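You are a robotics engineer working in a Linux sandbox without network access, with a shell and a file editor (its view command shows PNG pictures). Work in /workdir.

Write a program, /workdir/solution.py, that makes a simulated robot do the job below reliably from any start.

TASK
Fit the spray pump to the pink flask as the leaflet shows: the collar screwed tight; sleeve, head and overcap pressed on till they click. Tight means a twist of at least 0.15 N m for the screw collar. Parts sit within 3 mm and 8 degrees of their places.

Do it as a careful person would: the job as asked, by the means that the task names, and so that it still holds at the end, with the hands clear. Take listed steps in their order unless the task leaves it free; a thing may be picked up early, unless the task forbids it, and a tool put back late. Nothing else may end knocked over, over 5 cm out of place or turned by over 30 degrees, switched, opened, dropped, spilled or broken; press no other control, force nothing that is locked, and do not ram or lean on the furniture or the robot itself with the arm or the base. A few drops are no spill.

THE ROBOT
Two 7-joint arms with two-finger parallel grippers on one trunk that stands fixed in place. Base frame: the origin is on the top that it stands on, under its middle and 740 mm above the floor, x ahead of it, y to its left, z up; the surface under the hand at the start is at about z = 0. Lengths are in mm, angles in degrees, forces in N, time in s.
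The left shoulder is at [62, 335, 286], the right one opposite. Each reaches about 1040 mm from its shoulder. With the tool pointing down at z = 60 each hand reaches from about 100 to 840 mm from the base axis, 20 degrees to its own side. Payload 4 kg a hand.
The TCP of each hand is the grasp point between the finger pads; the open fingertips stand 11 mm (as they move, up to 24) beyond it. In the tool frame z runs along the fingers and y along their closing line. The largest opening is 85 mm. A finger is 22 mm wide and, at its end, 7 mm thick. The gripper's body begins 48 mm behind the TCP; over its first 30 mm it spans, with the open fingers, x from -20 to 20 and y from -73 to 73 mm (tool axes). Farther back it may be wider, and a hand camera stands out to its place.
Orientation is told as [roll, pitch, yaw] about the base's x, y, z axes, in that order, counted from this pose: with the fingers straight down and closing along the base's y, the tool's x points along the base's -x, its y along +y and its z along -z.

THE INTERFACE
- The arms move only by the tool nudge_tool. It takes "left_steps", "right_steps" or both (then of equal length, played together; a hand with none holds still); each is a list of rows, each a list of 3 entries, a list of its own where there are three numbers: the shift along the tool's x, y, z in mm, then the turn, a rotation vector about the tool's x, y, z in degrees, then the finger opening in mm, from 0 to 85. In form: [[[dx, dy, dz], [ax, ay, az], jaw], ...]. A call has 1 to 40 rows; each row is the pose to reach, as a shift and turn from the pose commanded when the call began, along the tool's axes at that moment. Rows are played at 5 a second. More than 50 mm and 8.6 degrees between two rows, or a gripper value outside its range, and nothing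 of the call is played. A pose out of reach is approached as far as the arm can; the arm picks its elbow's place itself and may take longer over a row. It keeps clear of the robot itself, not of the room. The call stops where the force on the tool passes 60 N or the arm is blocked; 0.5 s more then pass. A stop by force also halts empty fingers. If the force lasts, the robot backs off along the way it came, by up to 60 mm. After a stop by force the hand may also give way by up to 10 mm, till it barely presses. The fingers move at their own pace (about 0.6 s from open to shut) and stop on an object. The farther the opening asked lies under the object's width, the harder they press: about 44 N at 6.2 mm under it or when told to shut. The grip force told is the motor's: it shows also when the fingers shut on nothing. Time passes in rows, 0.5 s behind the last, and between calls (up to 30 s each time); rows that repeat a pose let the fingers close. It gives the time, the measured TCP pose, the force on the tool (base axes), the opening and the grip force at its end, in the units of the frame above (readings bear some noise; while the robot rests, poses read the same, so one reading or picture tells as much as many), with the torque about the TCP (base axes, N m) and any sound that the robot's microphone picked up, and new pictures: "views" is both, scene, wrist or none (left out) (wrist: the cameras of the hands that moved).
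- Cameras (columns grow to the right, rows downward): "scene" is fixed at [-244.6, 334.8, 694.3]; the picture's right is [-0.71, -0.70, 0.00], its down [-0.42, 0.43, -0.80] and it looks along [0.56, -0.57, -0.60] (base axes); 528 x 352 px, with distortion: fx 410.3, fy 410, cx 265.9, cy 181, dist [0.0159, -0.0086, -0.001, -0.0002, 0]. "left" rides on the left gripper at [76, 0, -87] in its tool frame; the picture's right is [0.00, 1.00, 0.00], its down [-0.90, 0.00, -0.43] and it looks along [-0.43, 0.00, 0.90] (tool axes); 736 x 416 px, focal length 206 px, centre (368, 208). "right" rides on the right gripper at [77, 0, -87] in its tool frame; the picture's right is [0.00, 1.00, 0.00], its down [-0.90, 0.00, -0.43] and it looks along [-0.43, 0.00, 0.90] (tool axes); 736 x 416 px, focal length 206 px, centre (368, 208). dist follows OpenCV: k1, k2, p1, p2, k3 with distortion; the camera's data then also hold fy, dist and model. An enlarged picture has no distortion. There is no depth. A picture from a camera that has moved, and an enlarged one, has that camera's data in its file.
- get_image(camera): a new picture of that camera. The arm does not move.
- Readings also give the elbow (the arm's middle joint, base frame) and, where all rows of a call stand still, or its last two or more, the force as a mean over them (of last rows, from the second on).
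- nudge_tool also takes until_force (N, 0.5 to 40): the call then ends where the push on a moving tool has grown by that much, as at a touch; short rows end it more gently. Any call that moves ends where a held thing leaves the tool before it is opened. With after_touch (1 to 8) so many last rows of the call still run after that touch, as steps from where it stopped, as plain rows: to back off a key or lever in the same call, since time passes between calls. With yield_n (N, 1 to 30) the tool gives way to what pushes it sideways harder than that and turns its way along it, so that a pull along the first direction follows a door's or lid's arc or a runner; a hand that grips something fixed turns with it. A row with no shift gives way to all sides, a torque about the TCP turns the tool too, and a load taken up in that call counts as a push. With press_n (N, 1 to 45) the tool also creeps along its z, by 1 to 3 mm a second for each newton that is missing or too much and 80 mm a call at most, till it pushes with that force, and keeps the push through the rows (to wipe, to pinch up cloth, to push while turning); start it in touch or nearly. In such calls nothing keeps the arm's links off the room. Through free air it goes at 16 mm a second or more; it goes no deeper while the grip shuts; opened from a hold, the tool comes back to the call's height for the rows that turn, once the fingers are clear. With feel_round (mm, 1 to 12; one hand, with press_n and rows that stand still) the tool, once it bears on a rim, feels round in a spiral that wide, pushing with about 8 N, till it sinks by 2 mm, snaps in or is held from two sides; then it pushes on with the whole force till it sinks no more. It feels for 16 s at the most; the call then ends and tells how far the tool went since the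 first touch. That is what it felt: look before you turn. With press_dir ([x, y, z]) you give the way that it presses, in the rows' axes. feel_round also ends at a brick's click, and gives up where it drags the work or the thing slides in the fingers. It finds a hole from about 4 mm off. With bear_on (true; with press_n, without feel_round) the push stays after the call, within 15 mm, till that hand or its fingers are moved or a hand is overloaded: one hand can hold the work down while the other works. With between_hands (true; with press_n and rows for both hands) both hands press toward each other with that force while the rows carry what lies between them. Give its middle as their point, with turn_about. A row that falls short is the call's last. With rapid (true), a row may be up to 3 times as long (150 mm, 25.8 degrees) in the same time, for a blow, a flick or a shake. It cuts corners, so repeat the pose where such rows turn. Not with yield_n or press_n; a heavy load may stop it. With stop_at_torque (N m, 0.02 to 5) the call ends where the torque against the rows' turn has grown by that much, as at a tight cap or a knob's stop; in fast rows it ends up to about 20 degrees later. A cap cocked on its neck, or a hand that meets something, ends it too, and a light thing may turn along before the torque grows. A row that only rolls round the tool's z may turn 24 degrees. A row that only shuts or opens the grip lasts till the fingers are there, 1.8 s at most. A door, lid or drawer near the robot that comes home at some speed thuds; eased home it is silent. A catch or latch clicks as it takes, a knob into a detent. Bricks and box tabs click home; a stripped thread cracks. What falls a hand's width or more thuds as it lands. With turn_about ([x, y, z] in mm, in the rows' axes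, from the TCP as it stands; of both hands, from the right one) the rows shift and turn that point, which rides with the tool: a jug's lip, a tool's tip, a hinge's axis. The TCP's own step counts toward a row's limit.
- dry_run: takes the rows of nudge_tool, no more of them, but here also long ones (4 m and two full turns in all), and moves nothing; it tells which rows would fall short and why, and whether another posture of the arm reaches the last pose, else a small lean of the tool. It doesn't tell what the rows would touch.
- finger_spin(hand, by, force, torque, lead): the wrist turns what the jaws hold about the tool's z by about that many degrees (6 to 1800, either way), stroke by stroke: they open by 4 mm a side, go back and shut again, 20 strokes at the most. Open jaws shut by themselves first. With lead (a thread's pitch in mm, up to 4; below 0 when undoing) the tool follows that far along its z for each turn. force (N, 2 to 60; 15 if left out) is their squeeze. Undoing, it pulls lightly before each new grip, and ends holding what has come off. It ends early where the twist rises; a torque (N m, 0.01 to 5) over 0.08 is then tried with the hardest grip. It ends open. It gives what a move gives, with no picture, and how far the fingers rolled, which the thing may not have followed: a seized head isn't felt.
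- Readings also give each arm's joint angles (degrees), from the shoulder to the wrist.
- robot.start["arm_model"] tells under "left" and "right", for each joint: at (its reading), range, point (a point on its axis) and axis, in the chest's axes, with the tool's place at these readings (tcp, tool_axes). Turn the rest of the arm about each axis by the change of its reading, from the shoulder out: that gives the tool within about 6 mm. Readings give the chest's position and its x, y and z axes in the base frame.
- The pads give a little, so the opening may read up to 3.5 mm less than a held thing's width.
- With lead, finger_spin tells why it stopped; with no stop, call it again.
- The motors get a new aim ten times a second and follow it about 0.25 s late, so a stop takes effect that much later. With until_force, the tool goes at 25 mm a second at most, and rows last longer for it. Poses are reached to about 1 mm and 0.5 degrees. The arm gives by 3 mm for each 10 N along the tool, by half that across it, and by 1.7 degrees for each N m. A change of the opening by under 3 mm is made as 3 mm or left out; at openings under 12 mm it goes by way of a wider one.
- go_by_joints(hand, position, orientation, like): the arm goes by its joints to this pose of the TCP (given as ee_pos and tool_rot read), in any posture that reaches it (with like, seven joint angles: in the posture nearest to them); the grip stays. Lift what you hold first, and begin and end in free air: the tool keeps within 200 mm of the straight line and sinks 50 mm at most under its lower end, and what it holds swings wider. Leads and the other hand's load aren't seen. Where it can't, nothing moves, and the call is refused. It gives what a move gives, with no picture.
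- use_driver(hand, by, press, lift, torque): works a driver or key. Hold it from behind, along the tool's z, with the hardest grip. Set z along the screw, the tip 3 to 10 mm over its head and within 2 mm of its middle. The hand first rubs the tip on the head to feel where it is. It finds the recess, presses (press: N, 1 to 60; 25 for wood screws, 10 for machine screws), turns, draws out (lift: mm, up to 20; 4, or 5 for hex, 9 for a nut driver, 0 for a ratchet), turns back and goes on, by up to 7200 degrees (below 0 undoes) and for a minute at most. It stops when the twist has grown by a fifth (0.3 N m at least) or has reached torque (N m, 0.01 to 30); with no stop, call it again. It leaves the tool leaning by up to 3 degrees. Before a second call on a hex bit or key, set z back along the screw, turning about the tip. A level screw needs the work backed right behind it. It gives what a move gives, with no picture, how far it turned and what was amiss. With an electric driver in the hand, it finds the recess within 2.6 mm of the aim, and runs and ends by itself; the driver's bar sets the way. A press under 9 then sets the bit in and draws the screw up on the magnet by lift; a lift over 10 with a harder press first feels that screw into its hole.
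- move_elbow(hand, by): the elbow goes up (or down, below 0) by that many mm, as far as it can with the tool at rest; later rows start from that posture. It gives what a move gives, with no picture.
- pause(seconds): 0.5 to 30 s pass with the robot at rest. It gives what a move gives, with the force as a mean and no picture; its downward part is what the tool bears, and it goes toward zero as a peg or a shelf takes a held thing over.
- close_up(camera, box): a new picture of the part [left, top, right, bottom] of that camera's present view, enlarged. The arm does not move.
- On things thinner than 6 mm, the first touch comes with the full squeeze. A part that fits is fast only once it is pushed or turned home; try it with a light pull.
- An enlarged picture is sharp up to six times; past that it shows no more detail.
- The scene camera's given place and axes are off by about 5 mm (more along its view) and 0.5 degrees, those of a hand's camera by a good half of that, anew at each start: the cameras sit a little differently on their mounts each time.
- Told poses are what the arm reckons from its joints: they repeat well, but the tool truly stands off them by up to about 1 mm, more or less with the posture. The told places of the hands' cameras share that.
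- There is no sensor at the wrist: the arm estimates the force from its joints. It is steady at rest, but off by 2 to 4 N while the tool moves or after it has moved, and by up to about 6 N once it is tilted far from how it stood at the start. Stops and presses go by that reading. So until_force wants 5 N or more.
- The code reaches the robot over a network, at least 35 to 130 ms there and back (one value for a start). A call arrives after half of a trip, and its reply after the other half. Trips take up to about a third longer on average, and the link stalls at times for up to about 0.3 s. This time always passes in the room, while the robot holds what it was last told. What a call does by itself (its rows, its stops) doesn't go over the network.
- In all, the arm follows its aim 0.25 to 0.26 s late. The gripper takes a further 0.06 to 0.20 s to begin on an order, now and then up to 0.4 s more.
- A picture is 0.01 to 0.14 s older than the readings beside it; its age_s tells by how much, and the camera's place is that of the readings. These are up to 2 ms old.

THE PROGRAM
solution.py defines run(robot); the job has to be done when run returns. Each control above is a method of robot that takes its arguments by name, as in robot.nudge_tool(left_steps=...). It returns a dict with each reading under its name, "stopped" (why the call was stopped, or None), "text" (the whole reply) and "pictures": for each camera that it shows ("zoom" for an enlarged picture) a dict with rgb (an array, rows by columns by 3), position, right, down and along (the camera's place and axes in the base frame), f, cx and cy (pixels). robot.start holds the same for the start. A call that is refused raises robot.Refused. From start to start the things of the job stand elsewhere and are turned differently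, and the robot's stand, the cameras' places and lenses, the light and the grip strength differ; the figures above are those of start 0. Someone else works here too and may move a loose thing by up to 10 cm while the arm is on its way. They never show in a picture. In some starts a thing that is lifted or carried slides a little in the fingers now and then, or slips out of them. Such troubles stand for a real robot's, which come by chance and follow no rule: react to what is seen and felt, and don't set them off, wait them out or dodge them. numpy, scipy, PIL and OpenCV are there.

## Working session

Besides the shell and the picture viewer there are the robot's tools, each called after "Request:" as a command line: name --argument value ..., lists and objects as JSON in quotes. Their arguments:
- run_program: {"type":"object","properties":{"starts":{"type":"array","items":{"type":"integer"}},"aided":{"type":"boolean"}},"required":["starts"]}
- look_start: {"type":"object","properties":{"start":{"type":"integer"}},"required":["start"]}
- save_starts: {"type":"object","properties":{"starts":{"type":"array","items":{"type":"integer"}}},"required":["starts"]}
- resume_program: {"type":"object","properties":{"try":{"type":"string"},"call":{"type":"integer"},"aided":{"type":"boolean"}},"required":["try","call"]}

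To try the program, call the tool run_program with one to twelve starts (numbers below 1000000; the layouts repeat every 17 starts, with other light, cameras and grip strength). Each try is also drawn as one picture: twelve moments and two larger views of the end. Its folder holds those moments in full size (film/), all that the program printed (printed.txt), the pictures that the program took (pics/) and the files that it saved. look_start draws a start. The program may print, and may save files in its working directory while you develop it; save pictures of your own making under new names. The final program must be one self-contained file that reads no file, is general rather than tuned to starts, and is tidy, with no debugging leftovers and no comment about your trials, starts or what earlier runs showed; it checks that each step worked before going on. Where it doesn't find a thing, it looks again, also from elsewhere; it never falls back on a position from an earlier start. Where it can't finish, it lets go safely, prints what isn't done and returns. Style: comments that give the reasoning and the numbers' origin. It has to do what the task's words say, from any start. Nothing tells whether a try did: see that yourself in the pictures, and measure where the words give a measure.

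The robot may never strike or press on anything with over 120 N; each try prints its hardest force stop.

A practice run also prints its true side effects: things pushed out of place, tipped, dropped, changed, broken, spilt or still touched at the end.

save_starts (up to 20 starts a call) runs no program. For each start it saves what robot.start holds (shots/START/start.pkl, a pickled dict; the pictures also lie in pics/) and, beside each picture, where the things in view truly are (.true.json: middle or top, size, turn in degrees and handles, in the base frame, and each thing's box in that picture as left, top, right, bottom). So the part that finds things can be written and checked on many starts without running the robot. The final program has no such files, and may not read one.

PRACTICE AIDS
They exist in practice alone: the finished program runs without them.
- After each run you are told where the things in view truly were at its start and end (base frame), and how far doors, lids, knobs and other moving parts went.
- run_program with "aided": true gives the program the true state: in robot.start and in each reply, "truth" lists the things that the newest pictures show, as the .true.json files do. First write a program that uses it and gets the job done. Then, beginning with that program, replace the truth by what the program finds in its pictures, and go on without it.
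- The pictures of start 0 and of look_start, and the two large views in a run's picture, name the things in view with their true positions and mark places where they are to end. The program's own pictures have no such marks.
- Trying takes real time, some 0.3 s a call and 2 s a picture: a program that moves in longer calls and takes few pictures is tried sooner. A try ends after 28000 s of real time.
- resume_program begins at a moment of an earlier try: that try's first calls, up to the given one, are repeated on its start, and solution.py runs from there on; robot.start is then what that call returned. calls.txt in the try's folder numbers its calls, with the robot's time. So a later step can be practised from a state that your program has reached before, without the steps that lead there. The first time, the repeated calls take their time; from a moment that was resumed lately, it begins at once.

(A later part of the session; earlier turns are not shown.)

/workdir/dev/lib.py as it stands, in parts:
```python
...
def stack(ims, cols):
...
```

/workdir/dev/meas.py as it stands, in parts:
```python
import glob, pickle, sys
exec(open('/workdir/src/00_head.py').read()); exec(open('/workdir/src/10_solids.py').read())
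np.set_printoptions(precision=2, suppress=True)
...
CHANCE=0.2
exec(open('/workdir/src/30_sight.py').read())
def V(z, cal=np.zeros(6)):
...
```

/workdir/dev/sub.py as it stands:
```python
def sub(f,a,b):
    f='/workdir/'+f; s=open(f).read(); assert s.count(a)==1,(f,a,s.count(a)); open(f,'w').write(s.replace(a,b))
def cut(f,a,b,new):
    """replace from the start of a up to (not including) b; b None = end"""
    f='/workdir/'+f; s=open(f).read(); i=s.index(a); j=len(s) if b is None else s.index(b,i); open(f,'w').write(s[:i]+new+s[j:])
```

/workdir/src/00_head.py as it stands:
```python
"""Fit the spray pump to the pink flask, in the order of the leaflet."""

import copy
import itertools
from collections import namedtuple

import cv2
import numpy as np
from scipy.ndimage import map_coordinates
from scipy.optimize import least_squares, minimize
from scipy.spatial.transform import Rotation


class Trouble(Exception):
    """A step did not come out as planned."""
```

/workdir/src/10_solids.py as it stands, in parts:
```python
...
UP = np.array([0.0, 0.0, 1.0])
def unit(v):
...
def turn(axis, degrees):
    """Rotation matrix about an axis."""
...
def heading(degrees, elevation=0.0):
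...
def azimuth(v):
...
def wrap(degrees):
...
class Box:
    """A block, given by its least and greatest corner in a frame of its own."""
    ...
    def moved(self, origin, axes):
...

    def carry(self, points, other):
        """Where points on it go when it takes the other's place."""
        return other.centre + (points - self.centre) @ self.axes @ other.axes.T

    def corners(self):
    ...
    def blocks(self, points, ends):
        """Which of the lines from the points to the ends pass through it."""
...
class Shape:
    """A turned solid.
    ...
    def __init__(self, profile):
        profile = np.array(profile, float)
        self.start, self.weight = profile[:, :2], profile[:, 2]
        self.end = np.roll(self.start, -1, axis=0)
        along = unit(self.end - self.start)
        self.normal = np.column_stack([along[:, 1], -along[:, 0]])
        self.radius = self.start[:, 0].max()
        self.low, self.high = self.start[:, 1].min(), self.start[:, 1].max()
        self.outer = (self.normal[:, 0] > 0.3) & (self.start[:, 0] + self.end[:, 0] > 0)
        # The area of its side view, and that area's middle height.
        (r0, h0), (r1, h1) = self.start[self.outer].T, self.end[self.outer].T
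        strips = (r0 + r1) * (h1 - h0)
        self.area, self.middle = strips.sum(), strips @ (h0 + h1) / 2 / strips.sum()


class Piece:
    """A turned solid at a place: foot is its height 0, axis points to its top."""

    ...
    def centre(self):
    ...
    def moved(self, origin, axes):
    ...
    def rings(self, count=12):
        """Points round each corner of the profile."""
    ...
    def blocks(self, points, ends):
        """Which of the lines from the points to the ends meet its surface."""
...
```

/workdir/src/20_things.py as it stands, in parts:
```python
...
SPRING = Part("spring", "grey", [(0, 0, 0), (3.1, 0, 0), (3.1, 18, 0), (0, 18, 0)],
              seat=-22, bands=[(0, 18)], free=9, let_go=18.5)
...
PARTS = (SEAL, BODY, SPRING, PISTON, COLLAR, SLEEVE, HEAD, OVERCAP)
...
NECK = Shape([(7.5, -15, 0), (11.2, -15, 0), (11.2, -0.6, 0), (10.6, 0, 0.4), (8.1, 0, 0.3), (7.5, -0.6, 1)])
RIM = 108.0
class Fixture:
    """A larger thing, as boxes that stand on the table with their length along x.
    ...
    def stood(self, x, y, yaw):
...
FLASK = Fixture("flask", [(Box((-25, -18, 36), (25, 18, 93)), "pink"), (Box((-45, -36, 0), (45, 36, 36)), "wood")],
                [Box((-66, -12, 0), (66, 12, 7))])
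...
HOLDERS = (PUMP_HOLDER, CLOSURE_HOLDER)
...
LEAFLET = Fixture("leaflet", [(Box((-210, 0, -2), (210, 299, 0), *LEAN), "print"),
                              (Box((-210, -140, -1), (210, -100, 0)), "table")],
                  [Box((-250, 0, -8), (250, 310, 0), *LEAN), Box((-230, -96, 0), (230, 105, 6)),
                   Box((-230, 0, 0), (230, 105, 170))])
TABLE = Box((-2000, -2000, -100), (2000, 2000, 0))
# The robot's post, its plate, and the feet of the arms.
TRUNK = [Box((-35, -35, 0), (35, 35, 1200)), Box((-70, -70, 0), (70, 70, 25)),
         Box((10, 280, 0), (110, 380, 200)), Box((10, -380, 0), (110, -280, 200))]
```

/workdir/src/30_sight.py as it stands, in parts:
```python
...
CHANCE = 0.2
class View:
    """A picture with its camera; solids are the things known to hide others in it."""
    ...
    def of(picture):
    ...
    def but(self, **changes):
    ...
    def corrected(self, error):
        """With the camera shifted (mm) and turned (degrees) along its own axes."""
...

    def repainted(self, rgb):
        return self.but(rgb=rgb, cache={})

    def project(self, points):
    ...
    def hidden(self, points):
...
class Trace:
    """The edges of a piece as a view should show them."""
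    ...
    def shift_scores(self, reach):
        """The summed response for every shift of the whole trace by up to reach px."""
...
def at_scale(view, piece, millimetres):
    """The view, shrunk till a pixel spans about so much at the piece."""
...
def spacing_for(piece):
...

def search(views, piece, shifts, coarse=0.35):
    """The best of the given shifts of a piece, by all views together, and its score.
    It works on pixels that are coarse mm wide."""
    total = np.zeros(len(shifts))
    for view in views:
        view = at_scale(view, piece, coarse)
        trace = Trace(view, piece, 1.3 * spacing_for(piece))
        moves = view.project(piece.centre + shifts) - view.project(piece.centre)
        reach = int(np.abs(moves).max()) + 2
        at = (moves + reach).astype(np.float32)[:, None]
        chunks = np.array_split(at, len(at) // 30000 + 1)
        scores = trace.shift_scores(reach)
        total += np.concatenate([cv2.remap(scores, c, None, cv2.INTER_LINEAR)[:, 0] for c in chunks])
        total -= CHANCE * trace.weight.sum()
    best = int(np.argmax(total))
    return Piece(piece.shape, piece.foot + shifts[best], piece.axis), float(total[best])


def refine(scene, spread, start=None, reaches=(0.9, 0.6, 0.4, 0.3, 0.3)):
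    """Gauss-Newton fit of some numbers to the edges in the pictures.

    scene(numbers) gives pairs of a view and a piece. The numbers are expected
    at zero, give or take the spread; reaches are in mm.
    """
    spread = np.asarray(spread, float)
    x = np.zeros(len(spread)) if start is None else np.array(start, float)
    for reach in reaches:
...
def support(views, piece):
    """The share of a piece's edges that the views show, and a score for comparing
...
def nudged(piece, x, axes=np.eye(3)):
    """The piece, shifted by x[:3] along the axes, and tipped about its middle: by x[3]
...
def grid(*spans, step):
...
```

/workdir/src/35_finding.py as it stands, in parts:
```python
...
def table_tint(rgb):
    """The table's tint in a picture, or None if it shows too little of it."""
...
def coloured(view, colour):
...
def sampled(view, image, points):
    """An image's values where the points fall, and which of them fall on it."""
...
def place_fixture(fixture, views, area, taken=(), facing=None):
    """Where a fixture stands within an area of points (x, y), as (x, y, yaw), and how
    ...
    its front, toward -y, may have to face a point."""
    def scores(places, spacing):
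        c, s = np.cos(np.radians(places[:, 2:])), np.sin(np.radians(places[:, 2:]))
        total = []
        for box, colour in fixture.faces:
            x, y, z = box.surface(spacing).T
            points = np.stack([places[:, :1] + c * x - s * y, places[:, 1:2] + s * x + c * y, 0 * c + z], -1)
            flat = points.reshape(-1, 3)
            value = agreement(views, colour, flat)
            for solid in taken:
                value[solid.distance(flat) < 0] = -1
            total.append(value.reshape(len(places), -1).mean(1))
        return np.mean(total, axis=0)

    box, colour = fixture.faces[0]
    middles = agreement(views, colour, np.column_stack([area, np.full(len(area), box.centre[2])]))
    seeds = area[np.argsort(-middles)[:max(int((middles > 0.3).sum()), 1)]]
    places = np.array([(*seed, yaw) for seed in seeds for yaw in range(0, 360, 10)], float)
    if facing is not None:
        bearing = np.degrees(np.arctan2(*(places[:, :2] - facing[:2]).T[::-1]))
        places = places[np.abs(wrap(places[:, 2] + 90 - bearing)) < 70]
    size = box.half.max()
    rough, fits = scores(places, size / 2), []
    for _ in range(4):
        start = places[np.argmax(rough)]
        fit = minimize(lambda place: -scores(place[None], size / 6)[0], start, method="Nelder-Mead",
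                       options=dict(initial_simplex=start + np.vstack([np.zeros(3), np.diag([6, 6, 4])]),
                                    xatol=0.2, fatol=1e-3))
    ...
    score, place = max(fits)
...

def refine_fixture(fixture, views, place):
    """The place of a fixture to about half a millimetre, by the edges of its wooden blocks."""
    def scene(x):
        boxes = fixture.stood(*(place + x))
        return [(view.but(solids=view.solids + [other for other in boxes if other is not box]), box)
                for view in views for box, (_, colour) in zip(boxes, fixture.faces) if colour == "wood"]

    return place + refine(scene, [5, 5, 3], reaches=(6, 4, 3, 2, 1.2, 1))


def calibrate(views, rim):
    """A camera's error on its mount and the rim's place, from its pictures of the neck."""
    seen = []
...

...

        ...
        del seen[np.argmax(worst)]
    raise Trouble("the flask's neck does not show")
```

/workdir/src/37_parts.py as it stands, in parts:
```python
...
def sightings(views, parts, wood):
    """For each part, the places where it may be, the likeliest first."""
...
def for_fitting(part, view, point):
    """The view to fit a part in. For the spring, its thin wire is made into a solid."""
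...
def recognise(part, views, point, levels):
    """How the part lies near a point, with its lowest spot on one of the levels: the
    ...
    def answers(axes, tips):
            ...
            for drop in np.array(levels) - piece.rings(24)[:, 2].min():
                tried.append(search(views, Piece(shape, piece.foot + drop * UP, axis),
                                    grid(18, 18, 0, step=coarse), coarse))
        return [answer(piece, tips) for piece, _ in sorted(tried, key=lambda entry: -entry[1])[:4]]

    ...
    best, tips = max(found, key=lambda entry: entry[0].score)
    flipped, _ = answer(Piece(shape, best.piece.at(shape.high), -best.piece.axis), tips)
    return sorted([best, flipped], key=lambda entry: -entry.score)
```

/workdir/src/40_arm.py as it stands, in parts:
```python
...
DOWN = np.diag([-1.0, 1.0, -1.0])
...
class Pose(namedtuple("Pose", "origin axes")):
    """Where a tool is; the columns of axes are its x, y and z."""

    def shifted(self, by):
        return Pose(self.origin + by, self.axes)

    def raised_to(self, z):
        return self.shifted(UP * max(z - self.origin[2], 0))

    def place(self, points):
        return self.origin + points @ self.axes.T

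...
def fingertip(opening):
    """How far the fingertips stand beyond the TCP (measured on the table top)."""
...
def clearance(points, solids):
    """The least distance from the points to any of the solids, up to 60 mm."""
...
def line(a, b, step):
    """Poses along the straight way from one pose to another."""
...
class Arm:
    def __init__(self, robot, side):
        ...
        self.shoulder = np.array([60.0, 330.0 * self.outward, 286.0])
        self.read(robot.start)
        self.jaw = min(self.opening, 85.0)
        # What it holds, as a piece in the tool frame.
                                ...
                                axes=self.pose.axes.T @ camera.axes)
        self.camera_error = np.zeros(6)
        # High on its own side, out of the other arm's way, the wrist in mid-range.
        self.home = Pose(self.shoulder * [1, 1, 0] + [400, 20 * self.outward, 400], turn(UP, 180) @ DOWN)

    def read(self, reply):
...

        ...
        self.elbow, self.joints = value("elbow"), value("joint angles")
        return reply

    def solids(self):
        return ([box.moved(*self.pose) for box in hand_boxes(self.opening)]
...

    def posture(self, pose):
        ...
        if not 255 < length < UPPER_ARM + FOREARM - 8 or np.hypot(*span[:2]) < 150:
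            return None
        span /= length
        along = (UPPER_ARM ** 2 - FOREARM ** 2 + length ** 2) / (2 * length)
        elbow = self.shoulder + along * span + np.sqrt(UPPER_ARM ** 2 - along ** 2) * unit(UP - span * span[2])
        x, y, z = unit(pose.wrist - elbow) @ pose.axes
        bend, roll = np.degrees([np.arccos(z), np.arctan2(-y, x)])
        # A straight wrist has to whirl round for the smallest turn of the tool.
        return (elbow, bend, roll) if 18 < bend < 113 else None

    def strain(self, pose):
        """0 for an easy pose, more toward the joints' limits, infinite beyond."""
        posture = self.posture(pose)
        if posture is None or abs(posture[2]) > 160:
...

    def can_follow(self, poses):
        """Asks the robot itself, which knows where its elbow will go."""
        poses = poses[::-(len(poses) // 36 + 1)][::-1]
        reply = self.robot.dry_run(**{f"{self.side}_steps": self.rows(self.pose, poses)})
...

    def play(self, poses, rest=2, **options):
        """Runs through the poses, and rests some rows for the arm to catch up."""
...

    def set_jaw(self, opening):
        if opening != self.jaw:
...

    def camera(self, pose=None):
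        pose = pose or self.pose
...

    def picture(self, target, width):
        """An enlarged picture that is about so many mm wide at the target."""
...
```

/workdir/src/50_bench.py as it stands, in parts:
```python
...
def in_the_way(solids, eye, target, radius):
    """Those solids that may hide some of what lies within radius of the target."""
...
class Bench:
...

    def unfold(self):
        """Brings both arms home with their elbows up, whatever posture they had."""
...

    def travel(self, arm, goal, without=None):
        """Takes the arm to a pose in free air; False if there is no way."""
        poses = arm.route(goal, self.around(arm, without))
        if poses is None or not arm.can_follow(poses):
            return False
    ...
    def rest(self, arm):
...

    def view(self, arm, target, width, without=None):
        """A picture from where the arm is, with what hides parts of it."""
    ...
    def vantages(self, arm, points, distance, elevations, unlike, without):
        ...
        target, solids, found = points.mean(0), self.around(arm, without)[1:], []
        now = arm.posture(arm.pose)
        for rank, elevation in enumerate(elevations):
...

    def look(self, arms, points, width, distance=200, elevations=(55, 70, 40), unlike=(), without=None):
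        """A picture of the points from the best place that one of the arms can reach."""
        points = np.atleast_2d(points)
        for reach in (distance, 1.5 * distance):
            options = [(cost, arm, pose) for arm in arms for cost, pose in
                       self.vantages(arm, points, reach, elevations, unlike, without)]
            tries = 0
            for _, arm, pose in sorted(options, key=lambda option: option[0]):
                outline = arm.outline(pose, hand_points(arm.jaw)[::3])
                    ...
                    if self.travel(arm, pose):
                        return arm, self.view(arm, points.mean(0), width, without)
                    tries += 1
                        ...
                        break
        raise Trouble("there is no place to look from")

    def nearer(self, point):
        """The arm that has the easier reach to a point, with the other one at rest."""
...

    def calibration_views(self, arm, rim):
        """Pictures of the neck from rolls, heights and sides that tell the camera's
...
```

View /workdir/pics/m.png

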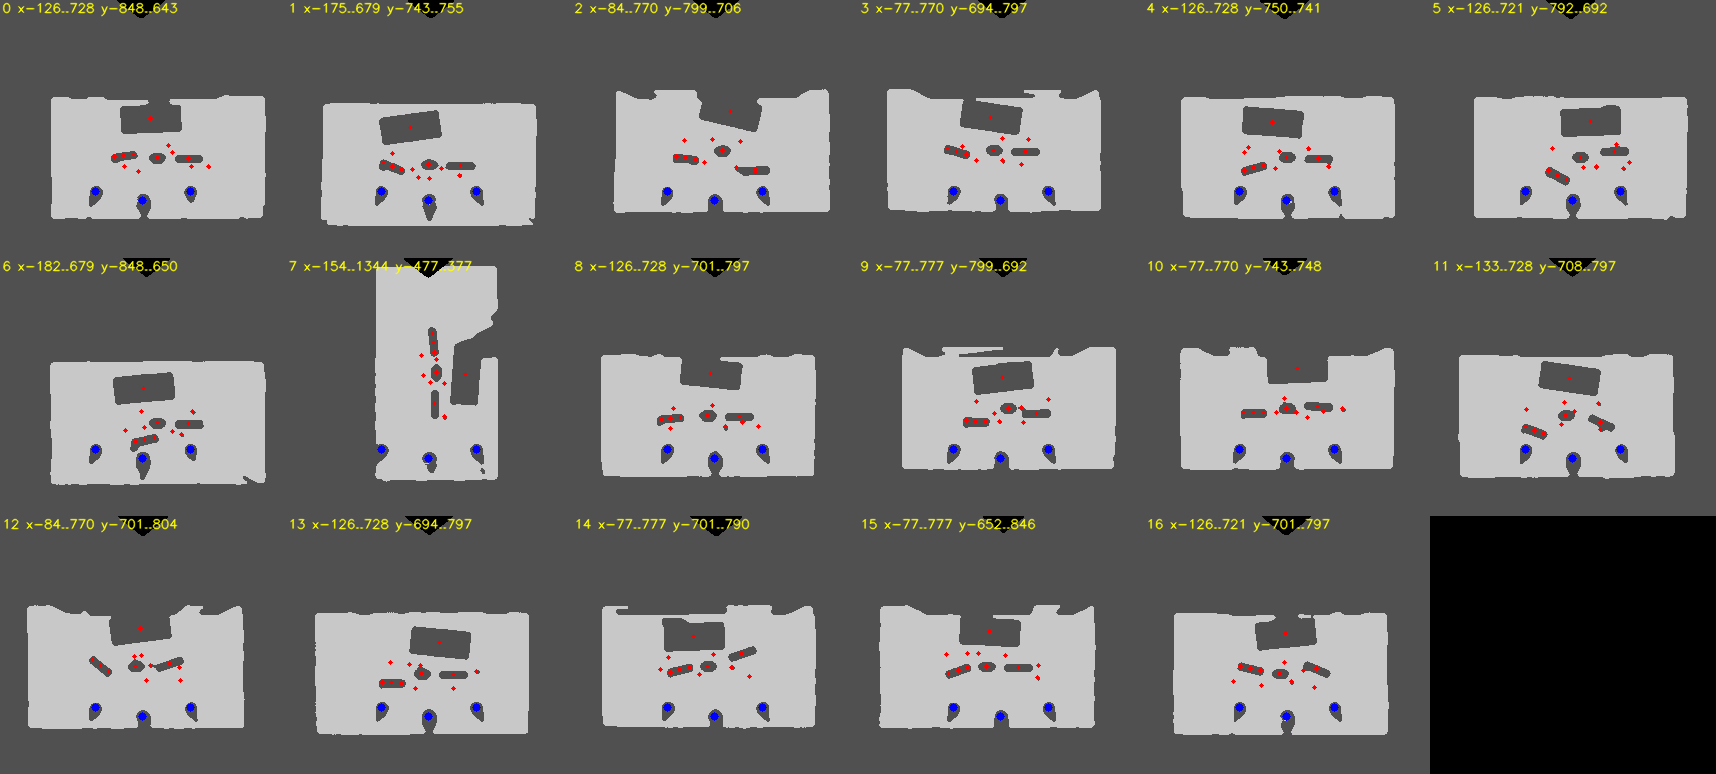

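```bash
cd /workdir && grep -rhE "heard|stopped|snap|twist" runs/01[0-3]*/printed.txt | cut -c1-330 | sort | uniq | head -14; ls runs/013_start10; head -5 runs/013_start10/calls.txt | cut -c1-200; grep -h "grip " runs/0{09,10,11,12,13}*/printed.txt | cut -c1-120; grep -h "prof" runs/0{09,10,11,12,13}*/printed.txt | cut -c1-400 | tail -12
```

```text
   ! right fingers rolled: 2.0 | strokes: 2 | stopped: the twist at the wrist rose to the torque asked for
   ! right heard: snap
   ! right heard: snap | stops so far: 1, the hardest at 60 N
   ! right stops so far: 1, the hardest at 60 N | stopped in row 1 (right hand): the force on the tool passed its limit at 60 N (the readings are from after the stop); the commanded pose is now the measured one
calls.txt
film
film.png
pics
printed.txt
solution.py
z
1 1.0 s nudge_tool
2 2.8 s nudge_tool
3 4.6 s nudge_tool
4 7.0 s nudge_tool
5 7.0 s close_up
neck seal grip [319.2  74.   29.5] 21.6 18.5
pump body grip [317.1 300.8 120.3] 20.0 18.9
pump spring grip [ 286.4 -140.7   34. ] 6.4 37.0
pump piston grip [318.9 162.4  59.2] 4.0 34.6
screw collar grip [323.7 -67.8  58.3] 22.8 0.2
pump spring grip [ 287.1 -140.7   34.1] 6.4 37.4
pump piston grip [318.5 162.3  58.8] 4.0 34.4
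screw collar grip [322.2 -65.4  30. ] 27.2 18.9
collar sleeve grip [423.9  18.1  39.7] 31.6 18.8
spray head grip [ 327.6 -258.5   37.8] 10.0 0.4
spray overcap grip [ 344.9 -387.7   45.4] 36.4 18.7
  prof 221.9:1 219.7:1 218.7:1 217.3:1 215.8:0 214.6:0 213.6:1 211.3:2 [323.4 -23.  235.6] [1.2 0.6 2.1]
  prof 131.6:2 129.3:3 128.2:2 127.7:4 126.2:4 125.7:6 124.1:5 123.3:7 121.9:7 120.5:8 118.9:8 117.8:9 116.7:7 115.2:7 [351.   -0.8 139.4] [-2.  -0.2  7.2]
  prof 205.8:0 204.5:1 202.7:0 201.6:1 200.7:1 199.4:1 197.7:1 198.0:1 196.7:2 195.5:3 193.3:2 192.3:2 190.8:2 189.6:1 187.0:0 186.4:1 185.2:1 184.2:1 182.7:1 180.7:2 179.6:2 178.2:1 [339.6 -23.9 202.4] [0.2 0.1 1.2]
  prof 122.2:2 120.9:3 119.9:3 117.4:2 116.5:1 115.2:2 113.1:2 112.8:4 [349.9  -0.1 137.1] [0.2 1.  3.6]
  prof 131.7:2 130.2:1 129.1:2 127.6:2 126.2:4 125.1:5 124.7:6 123.5:7 122.2:7 121.7:9 121.5:12 121.3:14 121.0:16 120.7:17 120.1:21 119.6:23 [351.3  -1.3 143.8] [-0.7  3.1 22.8]
  prof 130.3:1 129.4:1 127.8:1 125.8:0 124.6:2 123.2:1 122.3:1 119.9:1 119.1:1 117.7:2 115.4:2 114.1:2 113.0:1 111.0:0 110.0:1 108.6:2 108.4:6 108.3:8 108.3:10 [350.3   0.5 132.3] [-0.3 -1.  10.5]
  prof 127.4:2 126.0:2 124.3:3 122.6:3 121.2:2 120.0:4 118.4:3 116.9:4 116.2:5 114.0:2 112.6:2 111.3:4 111.1:5 110.8:7 110.5:9 108.8:10 107.5:10 104.1:6 104.0:9 104.0:11 103.8:15 [350.7   0.9 127.4] [-1.9 -0.4 14.6]
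  prof 128.3:1 127.3:0 124.7:1 123.8:1 122.6:-0 121.2:-0 118.6:1 118.1:1 118.0:5 118.0:7 117.9:9 118.0:13 118.0:15 117.9:19 117.9:21 117.9:25 117.7:27 117.6:31 117.8:33 117.7:37 117.7:38 117.7:42 117.7:44 117.7:48 [350.3   0.4 142.1] [-7.6 -9.4 48.4]
  prof 139.0:0 137.9:1 136.9:0 136.4:0 135.4:1 134.4:1 133.4:1 132.0:1 131.2:-1 129.9:-2 128.8:-1 127.6:-1 127.6:-1 126.8:-1 125.4:-1 124.4:-1 123.2:-1 122.3:-0 121.1:-0 120.4:-0 120.4:1 120.4:3 120.4:4 120.3:7 120.3:9 120.3:12 [351.    0.8 144.7] [-1.4 -0.4 11.6]
  prof 145.9:2 143.8:1 142.5:1 141.2:2 140.2:1 137.8:2 136.7:2 135.6:1 133.5:1 132.4:0 132.4:3 132.1:6 132.1:8 131.9:11 131.9:13 131.8:18 131.8:20 131.7:22 131.7:26 131.7:27 131.6:31 131.6:33 131.5:37 131.5:39 131.5:43 131.4:45 131.4:49 [350.6   2.  155.4] [-6.3 -9.  48.6]
  prof 143.7:-0 142.3:1 139.8:0 137.7:1 136.7:1 134.2:1 132.0:1 130.0:2 128.5:3 126.1:2 124.0:2 121.7:2 120.5:1 119.3:4 119.1:7 119.0:11 118.9:15 [350.9   0.8 142. ] [ 0.4  0.6 15.1]
  prof 160.4:-1 158.4:-0 156.2:0 153.8:1 152.8:1 150.3:1 147.6:1 146.6:1 146.4:4 146.3:8 146.2:12 146.0:16 145.9:20 145.8:24 145.1:26 145.0:30 145.0:32 145.0:35 144.9:39 144.9:43 144.9:47 [351.2   0.7 169.3] [-7.2 -8.3 47.1]
```

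```bash
cd /workdir/dev
python3 - <<'E'
from sub import *
# ---- sight
cut('src/30_sight.py','def search(','def refine(','''def scores(views, piece, shifts, coarse=0.35):
    """How well all views together show a piece at each of the shifts. It works on
    pixels that are coarse mm wide."""
    total = np.zeros(len(shifts))
    for view in views:
        view = at_scale(view, piece, coarse)
        trace = Trace(view, piece, 1.3 * spacing_for(piece))
        moves = view.project(piece.centre + shifts) - view.project(piece.centre)
        reach = int(np.abs(moves).max()) + 2
        at = (moves + reach).astype(np.float32)[:, None]
        table = trace.shift_scores(reach)
        total += np.concatenate([cv2.remap(table, chunk, None, cv2.INTER_LINEAR)[:, 0]
                                 for chunk in np.array_split(at, len(at) // 30000 + 1)])
        total -= CHANCE * trace.weight.sum()
    return total


def search(views, piece, shifts, coarse=0.35):
    """The piece at the best of the shifts, and its score."""
    total = scores(views, piece, shifts, coarse)
    return piece.shifted(shifts[np.argmax(total)]), total.max()


''')
sub('src/30_sight.py','''    def repainted(self''','''    def behind(self, solids):
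        return self.but(solids=self.solids + list(solids))

    def repainted(self''')
sub('src/10_solids.py','''    def carry(self, points, other):
        return other.foot''','''    def shifted(self, by):
        return Piece(self.shape, self.foot + by, self.axis)

    def flipped(self):
        return Piece(self.shape, self.at(self.shape.high), -self.axis)

    def carry(self, points, other):
        return other.foot''')
sub('src/10_solids.py','''        self.area, self.middle = strips.sum(), strips @ (h0 + h1) / 2 / strips.sum()
''','''        self.area, self.middle = strips.sum(), strips @ (h0 + h1) / 2 / strips.sum()

    def radius_at(self, height):
        return self.start[self.outer & (self.start[:, 1] <= height), 0][-1]
''')
sub('src/35_finding.py','view.but(solids=view.solids + [other for other in boxes if other is not box])','view.behind(other for other in boxes if other is not box)')
sub('src/35_finding.py','    def scores(places, spacing):','    def merit(places, spacing):')
sub('src/35_finding.py','rough, fits = scores(places, size / 2), []','rough, fits = merit(places, size / 2), []')
sub('src/35_finding.py','-scores(place[None], size / 6)[0]','-merit(place[None], size / 6)[0]')
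sub('src/35_finding.py','def refine_fixture(fixture, views, place):','def refine_fixture(fixture, views, place, off=5.0):')
sub('src/35_finding.py','by the edges of its wooden blocks."""','by the edges of its wooden blocks.\n    It may be off by so many mm to begin with."""')
sub('src/35_finding.py','refine(scene, [5, 5, 3], reaches=(6, 4, 3, 2, 1.2, 1))','refine(scene, [off, off, off / 2], reaches=np.geomspace(1.2 * off, 0.9, 6))')
sub('src/37_parts.py','Piece(shape, piece.foot + drop * UP, axis),\n                                    grid','piece.shifted(drop * UP), grid')
sub('src/37_parts.py','Piece(shape, best.piece.at(shape.high), -best.piece.axis)','best.piece.flipped()')
open('/workdir/src/37_parts.py','a').write('''

def colour_share(part, views, piece):
    """How much of what shows of a piece has the part's colour, or glares."""
    shape, shares = piece.shape, []
    middles = Shape(np.column_stack([(shape.start + shape.end) / 2 + 0.2 * shape.normal, shape.weight]))
    points = Piece(middles, piece.foot, piece.axis).rings(24)
    for view in views:
        mask = coloured(view, part.colour) | (view.rgb.min(2) > 225)
        values, inside = sampled(view, mask, points)
        shares += list(values[inside & ~view.behind([piece]).hidden(points)])
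    return np.mean(shares) if shares else 0.0


def fit_in_hand(part, views, held, tool, stack):
    """Fits a held part and the pieces under it to the same pictures, so that the
    cameras' errors drop out of the way from the one to the other.

    The first view is the holding hand's own, tool has that hand's axes, and the
    stack ends with the piece that the part goes onto. Gives the held piece, its
    support, and by how much that last piece stands off its place.
    """
    def showing(view, piece, pieces):
        return view.behind(other for other in pieces if other is not piece)

    offsets = []
    for view in views:
        shifts = grid(4, 4, 0, step=0.25) @ view.axes.T
        total = sum(scores([showing(view, piece, stack + [held])], piece, shifts) for piece in stack)
        offsets.append(shifts[np.argmax(total - 0.7 * (shifts ** 2).sum(1))])
    views = [view.but(eye=view.eye + offsets[0] - offset) for view, offset in zip(views, offsets)]
    painted = [for_fitting(part, view, held.centre) for view in views]

    # Between flat pads it can only slide along them, and tip about their closing line.
    axes = tool[:, [2, 0, 1]]
    slides = grid(14, 10, 1.1, step=0.35) @ axes.T
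    tried = []
    for tip in (0, 2, 4, 7, 10, 14, 18, 24, 30, 37, 45):
        for sign in {1, -1 if tip else 1}:
            piece, score = search(painted, nudged(held, np.array([0, 0, 0, sign * tip, 0]), axes), slides)
            tried.append((score - 0.15 * tip - 0.4 * np.linalg.norm(piece.centre - held.centre), piece))
    held = max(tried, key=lambda entry: entry[0])[1]

    def scene(x):
        piece = nudged(held, x, axes)
        under = [other.shifted(offsets[0] + x[5:8] + [*x[8:10], 0] * np.array(other is stack[-1]))
                 for other in stack]
        pairs = []
        for view, paint, shift in zip(views, painted, x[10:].reshape(-1, 3)):
            pairs.append((paint.but(eye=view.eye + shift).behind(under), piece))
            pairs += [(showing(view.but(eye=view.eye + shift), other, under + [piece]), other) for other in under]
        return pairs

    spread = [2, 2, 0.5, 4, 0.5] + [1, 1, 0.7] + [0.2, 0.2] + [0.2] * 3 + [1] * 3 * (len(views) - 1)
    x = refine(scene, spread, reaches=(1.2, 0.9, 0.6, 0.4, 0.3, 0.3))
    pairs = scene(x)[::len(stack) + 1]
    piece = pairs[0][1]
    return piece, support([view for view, _ in pairs], piece)[0], offsets[0] + x[5:8] + [*x[8:10], 0]
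''')
# ---- arm
sub('src/40_arm.py','''        self.camera_error = np.zeros(6)
''','''        self.camera_error, self.table = np.zeros(6), table_tint(camera.rgb)
''')
sub('src/40_arm.py','''        self.read(robot.start)
''','''        self.clicked = False
        self.read(robot.start)
''')
sub('src/40_arm.py','''        return reply

    def solids''','''        self.clicked |= any(sound in str(reply.get("heard")) for sound in ("snap", "click"))
        return reply

    def solids''')
cut('src/40_arm.py','    def set_jaw(','    def camera(','''    def feel(self, goal, force):
        """Goes straight to a pose at 7 mm/s; False if it meets so much force on the way.

        At that pace the stop's lag of 0.25 s adds 6 N. Each leg starts from the
        measured pose, so that the hand does not wander off the line.
        """
        poses, free = line(self.pose, goal, 1.4), self.force
        for first in range(0, len(poses), 8):
            reply = self.play(poses[first:first + 8], rest=1, until_force=force)
            if reply["stopped"] or np.linalg.norm(self.force - free) > force:
                return False
        return True

    def set_jaw(self, opening):
        if opening != self.jaw:
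            self.jaw = opening
            self.play([self.pose])

    def back_off(self, distance):
        """Draws the hand back along its fingers, slowly at first."""
        near, far = (self.pose.shifted(-d * self.pose.axes[:, 2]) for d in (distance / 3, distance))
        self.play(line(self.pose, near, 6) + line(near, far, 15))

''')
cut('src/40_arm.py','    def picture(',None,'''    def picture(self, points=None, margin=0):
        """A picture, enlarged so that it holds the points with a margin (mm) round them."""
        camera = self.camera()
        whole = np.array(camera.rgb.shape[1::-1])
        low, high = np.zeros(2), whole
        if points is not None:
            pixels = camera.project((points[:, None] + margin * np.vstack([np.eye(3), -np.eye(3)])).reshape(-1, 3))
            low, high = pixels.min(0), pixels.max(0)
        # Past six times an enlargement shows no more.
        size = np.ceil(whole * np.clip(((high - low) / whole).max(), 1 / 6, 1))
        corner = np.clip(np.rint((low + high - size) / 2), 0, whole - size)
        box = [int(v) for v in (*corner, *(corner + size))]
        view = View.of(self.robot.close_up(camera=self.side, box=box)["pictures"]["zoom"])
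        tint = table_tint(view.rgb)
        self.table = view.table = self.table if tint is None else tint
        return view.corrected(self.camera_error)
''')
sub('src/20_things.py','TABLE = Box((-2000, -2000, -100), (2000, 2000, 0))\n','''TABLE = Box((-2000, -2000, -100), (2000, 2000, 0))
# The flask stands amid a table of 1500 x 850, and a wall may stand at its far edge or its ends.
WALLS = Fixture("walls", [], [Box((-900, 420, 0), (900, 520, 1500)), Box((-845, -430, 0), (-745, 520, 1500)),
                              Box((745, -430, 0), (845, 520, 1500))])
''')
E
cat > ../src/45_holds.py <<'E'


# ---------------------------------------------------------------------------
# Ways to hold a part
# ---------------------------------------------------------------------------

Hold = namedtuple("Hold", "cost held width")


def holds(part, lean, lying, free):
    """The ways to hold a part whose axis leans so many degrees from the fingers'
    line toward the camera, the surest first.

    Once the part is held upright, or lying, it must stand out under the pads by free mm.
    """
    shape, (c, s, _) = part.shape, heading(lean)
    axis, across = np.array([s, 0, -c]), np.array([c, 0, s])
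    down = across * np.sign(s + 1e-9) if lying else -axis
    step = float(np.clip(Piece(shape, UP).size / 25, 0.75, 2))
    found = []
    for rank, (low, high) in enumerate(part.bands):
        width = 2 * shape.radius_at((low + high) / 2)
        tip = fingertip(width)
        # The pad is this core with a rim of 4 mm.
        core, middle = Box((-7, -50, tip - 34), (7, 50, tip - 4)), np.array([0, 0, tip - 7])
        slides = grid(14, 0, 14 + (high - low) / 2, step=step)
        feet = middle + slides[:, :1] * across + (slides[:, 2:] - (low + high) / 2) * axis
        # Slide them all a little, so that one row of them leaves just enough free.
        spare = feet @ down + (Piece(shape, 0 * UP, axis).rings() @ down).max() \
            - (core.corners() @ down).max() - 4 - free
        slack = spare[spare > 0].min(initial=step)
        feet, spare = feet - slack * down, spare - slack
        touching = feet[:, None] + np.linspace(low, high, 21)[:, None] * axis
        inside = 4 - core.distance(touching)
        lengths = (inside > 1).mean(1) * (high - low)
        for i in np.flatnonzero((lengths >= min(high - low, 4)) & (spare > -0.01)):
            cost = (2 * rank + 3 * max(1 - lengths[i] / min(high - low, 11), 0)
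                    + 0.5 * max(4.5 - inside[i].max(), 0)
                    + 0.06 * np.linalg.norm(touching[i, inside[i] > 1].mean(0) - middle))
            found.append(Hold(cost, Piece(shape, feet[i], axis), width))
    return sorted(found, key=lambda hold: hold.cost)


def pose_for(held, piece, spin):
    """The tool's pose that brings what it holds onto a piece, spun so far about its
    axis. At no spin the fingers close level."""
    def frame(axis, closing):
        normal = unit(np.cross(axis, closing))
        return np.column_stack([axis, normal, np.cross(axis, normal)])

    level = np.cross(UP, piece.axis) if abs(piece.axis[2]) < 0.999 else heading(0)
    axes = frame(piece.axis, turn(piece.axis, spin) @ level) @ frame(held.axis, heading(90)).T
    return Pose(piece.foot - axes @ held.foot, axes)
E
python3 - <<'E'
from sub import *
cut('src/50_bench.py','    def solids(self','    def unfold(','''    def solids(self, without=()):
        return TRUNK + [solid for key, solids in self.things.items() if key not in without for solid in solids]

    def around(self, arm, without=()):
        """All that an arm has to keep off."""
        other = self.other(arm)
        held = [other.held.moved(*other.pose)] if other.held else []
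        return [TABLE] + self.solids(without) + other.solids() + held

''')
sub('src/50_bench.py','def travel(self, arm, goal, without=None):','def travel(self, arm, goal, without=(), then=()):')
sub('src/50_bench.py','''        """Takes the arm to a pose in free air; False if there is no way."""''','''        """Takes the arm to a pose in free air; False if there is no way, or if it
        could not go on to the poses that are to come then."""''')
sub('src/50_bench.py','not arm.can_follow(poses):','not arm.can_follow(poses, then):')
sub('src/40_arm.py','def can_follow(self, poses):','def can_follow(self, poses, then=()):')
sub('src/40_arm.py','poses = poses[::-(len(poses) // 36 + 1)][::-1]','poses = poses[::-(len(poses) // 36 + 1)][::-1] + list(then)')
cut('src/50_bench.py','    def view(self','        now = arm.posture','''    def view(self, arm, points, margin, without=()):
        """A picture from where the arm is, with what may hide parts of it."""
        view, target = arm.picture(points, margin), points.mean(0)
        solids = self.solids(without) + self.other(arm).solids() + arm.solids()
        return view.behind(in_the_way(solids, view.eye, target, np.ptp(points, axis=0).max() + margin))

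    def vantages(self, arm, points, distance, elevations, unlike, without):
        """Poses from which the arm's camera sees the points, with their costs.

        Later elevations in the list cost more, and so does a line of sight within
        60 degrees of one from an eye in unlike, since it tells little new.
        """
        target, solids, found = points.mean(0), self.solids(without) + self.other(arm).solids(), []
''')
sub('src/50_bench.py','def look(self, arms, points, width, distance=200, elevations=(55, 70, 40), unlike=(), without=None):','def look(self, arms, points, margin, distance=200, elevations=(55, 70, 40), unlike=(), without=()):')
sub('src/50_bench.py','''        points = np.atleast_2d(points)
''','')
sub('src/50_bench.py','return arm, self.view(arm, points.mean(0), width, without)','return self.view(arm, points, margin, without)')
sub('src/50_bench.py','''            options = [(cost, arm, pose) for arm in arms for cost, pose in
                       self.vantages(arm, points, reach, elevations, unlike, without)]
            tries = 0
            for _, arm, pose in sorted(options, key=lambda option: option[0]):''','''            options, tries = self.vantages(arm, points, reach, elevations, unlike, without), 0
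            for _, pose in sorted(options, key=lambda option: option[0]):''')
sub('src/50_bench.py','def look(self, arms, points','def look(self, arm, points')
sub('src/50_bench.py','''"""A picture of the points from the best place that one of the arms can reach."""''','''"""A picture of the points from the best place that the arm can reach, or None."""''')
sub('src/50_bench.py','''        raise Trouble("there is no place to look from")
''','''        return None

    def looks(self, arm, count, points, margin, views=(), **options):
        """The views so far, and up to so many more from other sides."""
        views = list(views)
        for _ in range(count):
            view = self.look(arm, points, margin, unlike=[view.eye for view in views], **options)
            views += [view] if view else []
        if not views:
            raise Trouble("there is no place to look from")
        return views
''')
cut('src/50_bench.py','    def calibration_views',None,'')
s=open('/workdir/src/50_bench.py').read().rstrip()+'\n'; open('/workdir/src/50_bench.py','w').write(s)
E
cat > ../src/55_scout.py <<'E'


# ---------------------------------------------------------------------------
# Finding the things
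# ---------------------------------------------------------------------------

class Scout(Bench):
    """Knows where the fixtures stand and where the loose parts were last seen."""

    def __init__(self, robot):
        super().__init__(robot)
        self.places, self.spots, self.loose = {}, {}, list(PARTS)
        self.rim, self.surveys = None, 0

    def stand(self, fixture, place):
        self.places[fixture] = place
        self.things[fixture] = [box for box in fixture.stood(*place) if box.most[2] > 1]

    def on_table(self, points):
        """Points given along and across the flask, +y toward the leaflet, in the base frame."""
        x, y, yaw = self.places[FLASK]
        return np.asarray(points, float) @ turn(UP, yaw).T + [x, y, 0]

    def explore(self):
        self.unfold()
        views = []
        # Wide pictures from high up, where nothing can be in the arms' way.
        for x, y, height in ((480, 120, 420), (340, 200, 470), (580, 200, 400)):
            for arm in self.arms:
                views.append(arm.picture())
                if self.travel(arm, Pose(np.array([x, y * arm.outward, height], float),
                                         turn(UP, 180 - 90 * arm.outward) @ DOWN)):
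                    views.append(arm.picture())
                self.rest(arm)
            flask, seen = place_fixture(FLASK, views, grid(450, 600, step=15) + [500, 0])
            leaflet, read = place_fixture(LEAFLET, views, grid(450, 600, step=40) + [500, 0], facing=flask)
            if seen > 0.25 and read > 0.4:
                break
        else:
            raise Trouble("the flask or the leaflet does not show")
        flask[2] += 180 * (abs(wrap(flask[2] - leaflet[2])) > 90)
        for fixture, place in ((FLASK, flask), (WALLS, flask), (LEAFLET, leaflet)):
            self.stand(fixture, place)
        self.rim = np.append(flask[:2], RIM)
        self.things[NECK] = [Piece(NECK, self.rim)]
        for arm in self.arms:
            self.calibrate(arm)
        self.survey(views)

    def calibrate(self, arm):
        """Pictures of the neck from several rolls, heights and sides tell the camera's
        place on the hand apart from the neck's place on the table."""
        self.rest(self.other(arm))
        outward, views, neck = azimuth(self.rim - arm.shoulder), [], self.rim + grid(8, 8, 0, step=8)
        for shift in (0, 25):
            for roll, height in ((-135, 60), (-45, 100), (45, 60), (135 - 2 * shift, 100)):
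                pose = Pose(self.rim + (height + shift) * UP, turn(UP, outward + 180 + roll + shift) @ DOWN)
                if self.travel(arm, pose):
                    views.append(self.view(arm, neck, 18, [NECK]))
            for distance, elevation in ((220, 45), (320, 65)):
                views = self.looks(arm, 1, neck, 18, views, distance=distance, elevations=(elevation, 55),
                                   without=[NECK])
            found = calibrate(views, self.rim)
            if found:
                arm.camera_error, self.rim = found
                self.things[NECK] = [Piece(NECK, self.rim)]
                self.stand(FLASK, np.append(self.rim[:2], self.places[FLASK][2]))
                return
        raise Trouble("the flask's neck does not show")

    def survey(self, wide=()):
        """Pictures the table tile by tile, to place the holders and to spot the loose parts.
        Each survey looks from other places, and every third takes in the table's ends."""
        shift = (0, 70, -70)[self.surveys % 3]
        columns = np.arange(-330, 331, 220) if self.surveys % 3 < 2 else np.arange(-550, 551, 220)
        rows = (-90, 90) if self.surveys % 3 < 2 else (-230, -60, 110)
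        self.surveys += 1
        tiles = []
        for i, x in enumerate(columns):
            for y in rows[::(-1) ** i]:
                tile = self.on_table(grid(110, 90, 0, step=45) + [x + shift / 2, y, 0])
                arm = self.nearer(tile.mean(0))
                view = self.look(arm, tile, 8, 400, (90, 75, 60, 45) if shift == 0 else (75, 90, 60, 45))
                if view:
                    tiles.append(view.but(solids=arm.solids() + self.other(arm).solids()))
        area, taken = self.on_table(grid(420, 170, 0, step=12))[:, :2], list(self.things[FLASK])
        for holder in HOLDERS:
            place, seen = place_fixture(holder, tiles + list(wide), area, taken)
            if seen > 0.35:
                self.stand(holder, refine_fixture(holder, tiles, place))
            taken += self.things.get(holder, [])
        glass, stand, tabs = self.things[FLASK]
        covers = self.solids([FLASK, WALLS, *HOLDERS, *PARTS]) + [glass, tabs]
        wood = [stand] + [box for holder in HOLDERS for box in self.things.get(holder, [])]
        self.spots = sightings([tile.behind(covers) for tile in tiles], self.loose, wood)
        for part, spots in self.spots.items():
            # How it lies is not known yet, so the hands keep off all that it may take up.
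            reach = max(part.shape.radius, min(part.shape.high / 2, 14)) + 5
            self.things[part] = [Box(spot - [reach, reach, 30], spot + reach) for spot in spots[:1]]

    def levels(self, point, radius):
        """The heights on which a part may rest near a point."""
        levels = {0}
        for fixture in (FLASK, *HOLDERS):
            for box in self.things.get(fixture, []):
                if box.distance(np.append(point[:2], box.centre[2])) < radius and box.most[2] < point[2] + 25:
                    levels |= {round(box.most[2]), *fixture.floors}
        return sorted(levels)

    def examine(self, part, point, levels):
        """How the part lies near a point, or None if it isn't there."""
        arm, shape = self.nearer(point), part.shape
        points = point + grid(5, 5, 3, step=3)
        # Of the pump body in its socket only the top shows, but it may lie flat, too.
        margin = Piece(shape, point).size / 2 + 10 if point[2] < 60 else 30
        views = self.looks(arm, 2, points, margin, without=[part])
        best, flipped = recognise(part, views, point, levels)
        if best.support > 0.3 and (best.support < 0.5 or part is not SPRING and best.score < flipped.score + 8):
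            # Only a look at one of its ends tells which end that is.
            sideways = [point + sign * 200 * unit(np.cross(best.piece.axis, UP) + 0.8 * UP) for sign in (1, -1)]
            view = self.look(arm, points, margin, elevations=(40, 55), without=[part],
                             unlike=[view.eye for view in views] + sideways)
            views += [view] if view else []
            best, flipped = recognise(part, views, point, levels)
        if best.support < 0.45 or colour_share(part, views, best.piece) < 0.2:
            return None
        for holder in HOLDERS:
            if clearance(best.piece.rings(), self.things.get(holder, [])) < 20:
                self.stand(holder, refine_fixture(
                    holder, [view.but(solids=[best.piece]) for view in views], self.places[holder], off=2))
        # The level that it rests on is known better than the cameras tell its height.
        drops = np.array(levels) - best.piece.rings(24)[:, 2].min()
        drop = drops[np.argmin(np.abs(drops))]
        return best.piece.shifted(drop * UP * (abs(drop) < 3.5))

    def locate(self, part):
        """Finds a loose part: where it was last seen, and else by surveying anew."""
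        for attempt in range(5):
            if attempt:
                self.survey()
            for point in self.spots[part][:3 if attempt else 1]:
                piece = self.examine(part, point, self.levels(point, part.shape.radius))
                if piece:
                    self.things[part], self.spots[part] = [piece], [piece.at(part.shape.high / 2)]
                    return piece
        raise Missing(f"the {part.name} is nowhere to be seen")
E
python3 - <<'E'
from sub import *
sub('src/35_finding.py','''    raise Trouble("the flask's neck does not show")''','''    return None''')
sub('src/35_finding.py','''from its pictures of the neck."""''','''from its pictures of the neck;
    None if too few of them agree."""''')
open('/workdir/src/00_head.py','a').write('''

class Missing(Exception):
    """A thing can't be found, so that trying again is no use."""
''')
sub('src/00_head.py','import copy\nimport itertools\n','import copy\nimport heapq\nimport itertools\n')
E
```

```text
(no output)
```

```bash
cd /workdir && wc -l src/*.py && cat src/50_bench.py | sed -n 1,200p && tail -5 src/00_head.py
```

```text
   20 src/00_head.py
  244 src/10_solids.py
   95 src/20_things.py
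  227 src/30_sight.py
  153 src/35_finding.py
  163 src/37_parts.py
  292 src/40_arm.py
   53 src/45_holds.py
  129 src/50_bench.py
  146 src/55_scout.py
 1522 total


# ---------------------------------------------------------------------------
# Moving about and looking
# ---------------------------------------------------------------------------

def in_the_way(solids, eye, target, radius):
    """Those solids that may hide some of what lies within radius of the target."""
    sight = np.linspace(target, eye, 25)
    slack = np.linalg.norm(eye - target) / 40
    return [solid for solid in solids if solid.distance(sight).min() < radius + slack]


class Bench:
    """Both arms, and what is known to stand on the table."""

    def __init__(self, robot):
        self.robot = robot
        self.arms = Arm(robot, "left"), Arm(robot, "right")
        self.things = {}

    def other(self, arm):
        return self.arms[arm is self.arms[0]]

    def solids(self, without=()):
        return TRUNK + [solid for key, solids in self.things.items() if key not in without for solid in solids]

    def around(self, arm, without=()):
        """All that an arm has to keep off."""
        other = self.other(arm)
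        held = [other.held.moved(*other.pose)] if other.held else []
        return [TABLE] + self.solids(without) + other.solids() + held

    def unfold(self):
        """Brings both arms home with their elbows up, whatever posture they had."""
        for arm in self.arms:
            # go_by_joints may sink by 50 mm, and the leaflet is 265 high.
            arm.play(line(arm.pose, arm.pose.raised_to(400), 40))
        waiting = sorted(self.arms, key=lambda arm: -arm.outward * arm.pose.origin[1])
        for arm in waiting * 2:
            if arm.pose.gap_to(arm.home)[0] > 10:
                try:
                    self.rehome(arm)
                except self.robot.Refused:
                    continue

    def rehome(self, arm):
        rpy = Rotation.from_matrix(arm.home.axes @ DOWN).as_euler("xyz", degrees=True)
        arm.read(self.robot.go_by_joints(
            hand=arm.side, position=arm.home.origin.tolist(), orientation=rpy.tolist(),
            like=[0, 15, 0, 80, 0, 90, 0]))

    def travel(self, arm, goal, without=(), then=()):
        """Takes the arm to a pose in free air; False if there is no way, or if it
        could not go on to the poses that are to come then."""
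        poses = arm.route(goal, self.around(arm, without))
        if poses is None or not arm.can_follow(poses, then):
            return False
        arm.follow(poses)
        return True

    def rest(self, arm):
        if arm.pose.gap_to(arm.home)[0] > 10:
            if not self.travel(arm, arm.home):
                arm.play(line(arm.pose, arm.pose.raised_to(400), 40))
            # The third joint shows how far the elbow has wandered to the side.
            if arm.pose.gap_to(arm.home)[0] > 10 or abs(arm.joints[2]) > 30:
                self.rehome(arm)

    def view(self, arm, points, margin, without=()):
        """A picture from where the arm is, with what may hide parts of it."""
        view, target = arm.picture(points, margin), points.mean(0)
        solids = self.solids(without) + self.other(arm).solids() + arm.solids()
        return view.behind(in_the_way(solids, view.eye, target, np.ptp(points, axis=0).max() + margin))

    def vantages(self, arm, points, distance, elevations, unlike, without):
        """Poses from which the arm's camera sees the points, with their costs.

        Later elevations in the list cost more, and so does a line of sight within
        60 degrees of one from an eye in unlike, since it tells little new.
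        """
        target, solids, found = points.mean(0), self.solids(without) + self.other(arm).solids(), []
        now = arm.posture(arm.pose)
        for rank, elevation in enumerate(elevations):
            for bearing in range(0, 360, 30 if elevation < 90 else 360):
                eye = target + distance * heading(bearing, elevation)
                camera = arm.mount.but(eye=eye, solids=in_the_way(solids, eye, target, 40))
                cost = 0.6 * rank + 8 * camera.hidden(points).mean() + sum(
                    max(60 - angle(eye - target, other - target), 0) / 12 for other in unlike)
                for lean, yaw in itertools.product((0, 25), range(0, 360, 30)):
                    axes = swing(-UP, heading(bearing + 180, lean - 90)) @ turn(UP, yaw) @ DOWN
                    pose = Pose(eye - axes @ arm.mount.eye, axes)
                    u, v = arm.camera(pose).project(target)
                    # The fingers fill the picture from row 195 down.
                    if 90 < u < 646 and 65 < v < 150 and arm.strain(pose) < np.inf:
                        way = (np.linalg.norm(pose.origin - arm.pose.origin) / 400
                               + (abs(arm.posture(pose)[2] - now[2]) / 120 if now else 0))
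                        found.append((cost + lean / 50 + arm.strain(pose) + way, pose))
        return found

    def look(self, arm, points, margin, distance=200, elevations=(55, 70, 40), unlike=(), without=()):
        """A picture of the points from the best place that the arm can reach, or None."""
        for reach in (distance, 1.5 * distance):
            options, tries = self.vantages(arm, points, reach, elevations, unlike, without), 0
            for _, pose in sorted(options, key=lambda option: option[0]):
                outline = arm.outline(pose, hand_points(arm.jaw)[::3])
                if clearance(outline, self.around(arm)) > 20:
                    if self.travel(arm, pose):
                        return self.view(arm, points, margin, without)
                    tries += 1
                    if tries == 8:
                        break
        return None

    def looks(self, arm, count, points, margin, views=(), **options):
        """The views so far, and up to so many more from other sides."""
        views = list(views)
        for _ in range(count):
            view = self.look(arm, points, margin, unlike=[view.eye for view in views], **options)
            views += [view] if view else []
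        if not views:
            raise Trouble("there is no place to look from")
        return views

    def nearer(self, point):
        """The arm that has the easier reach to a point, with the other one at rest."""
        arm = min(self.arms, key=lambda arm: np.linalg.norm((point - arm.shoulder)[:2]))
        self.rest(self.other(arm))
        return arm
    """A step did not come out as planned."""


class Missing(Exception):
    """A thing can't be found, so that trying again is no use."""
```

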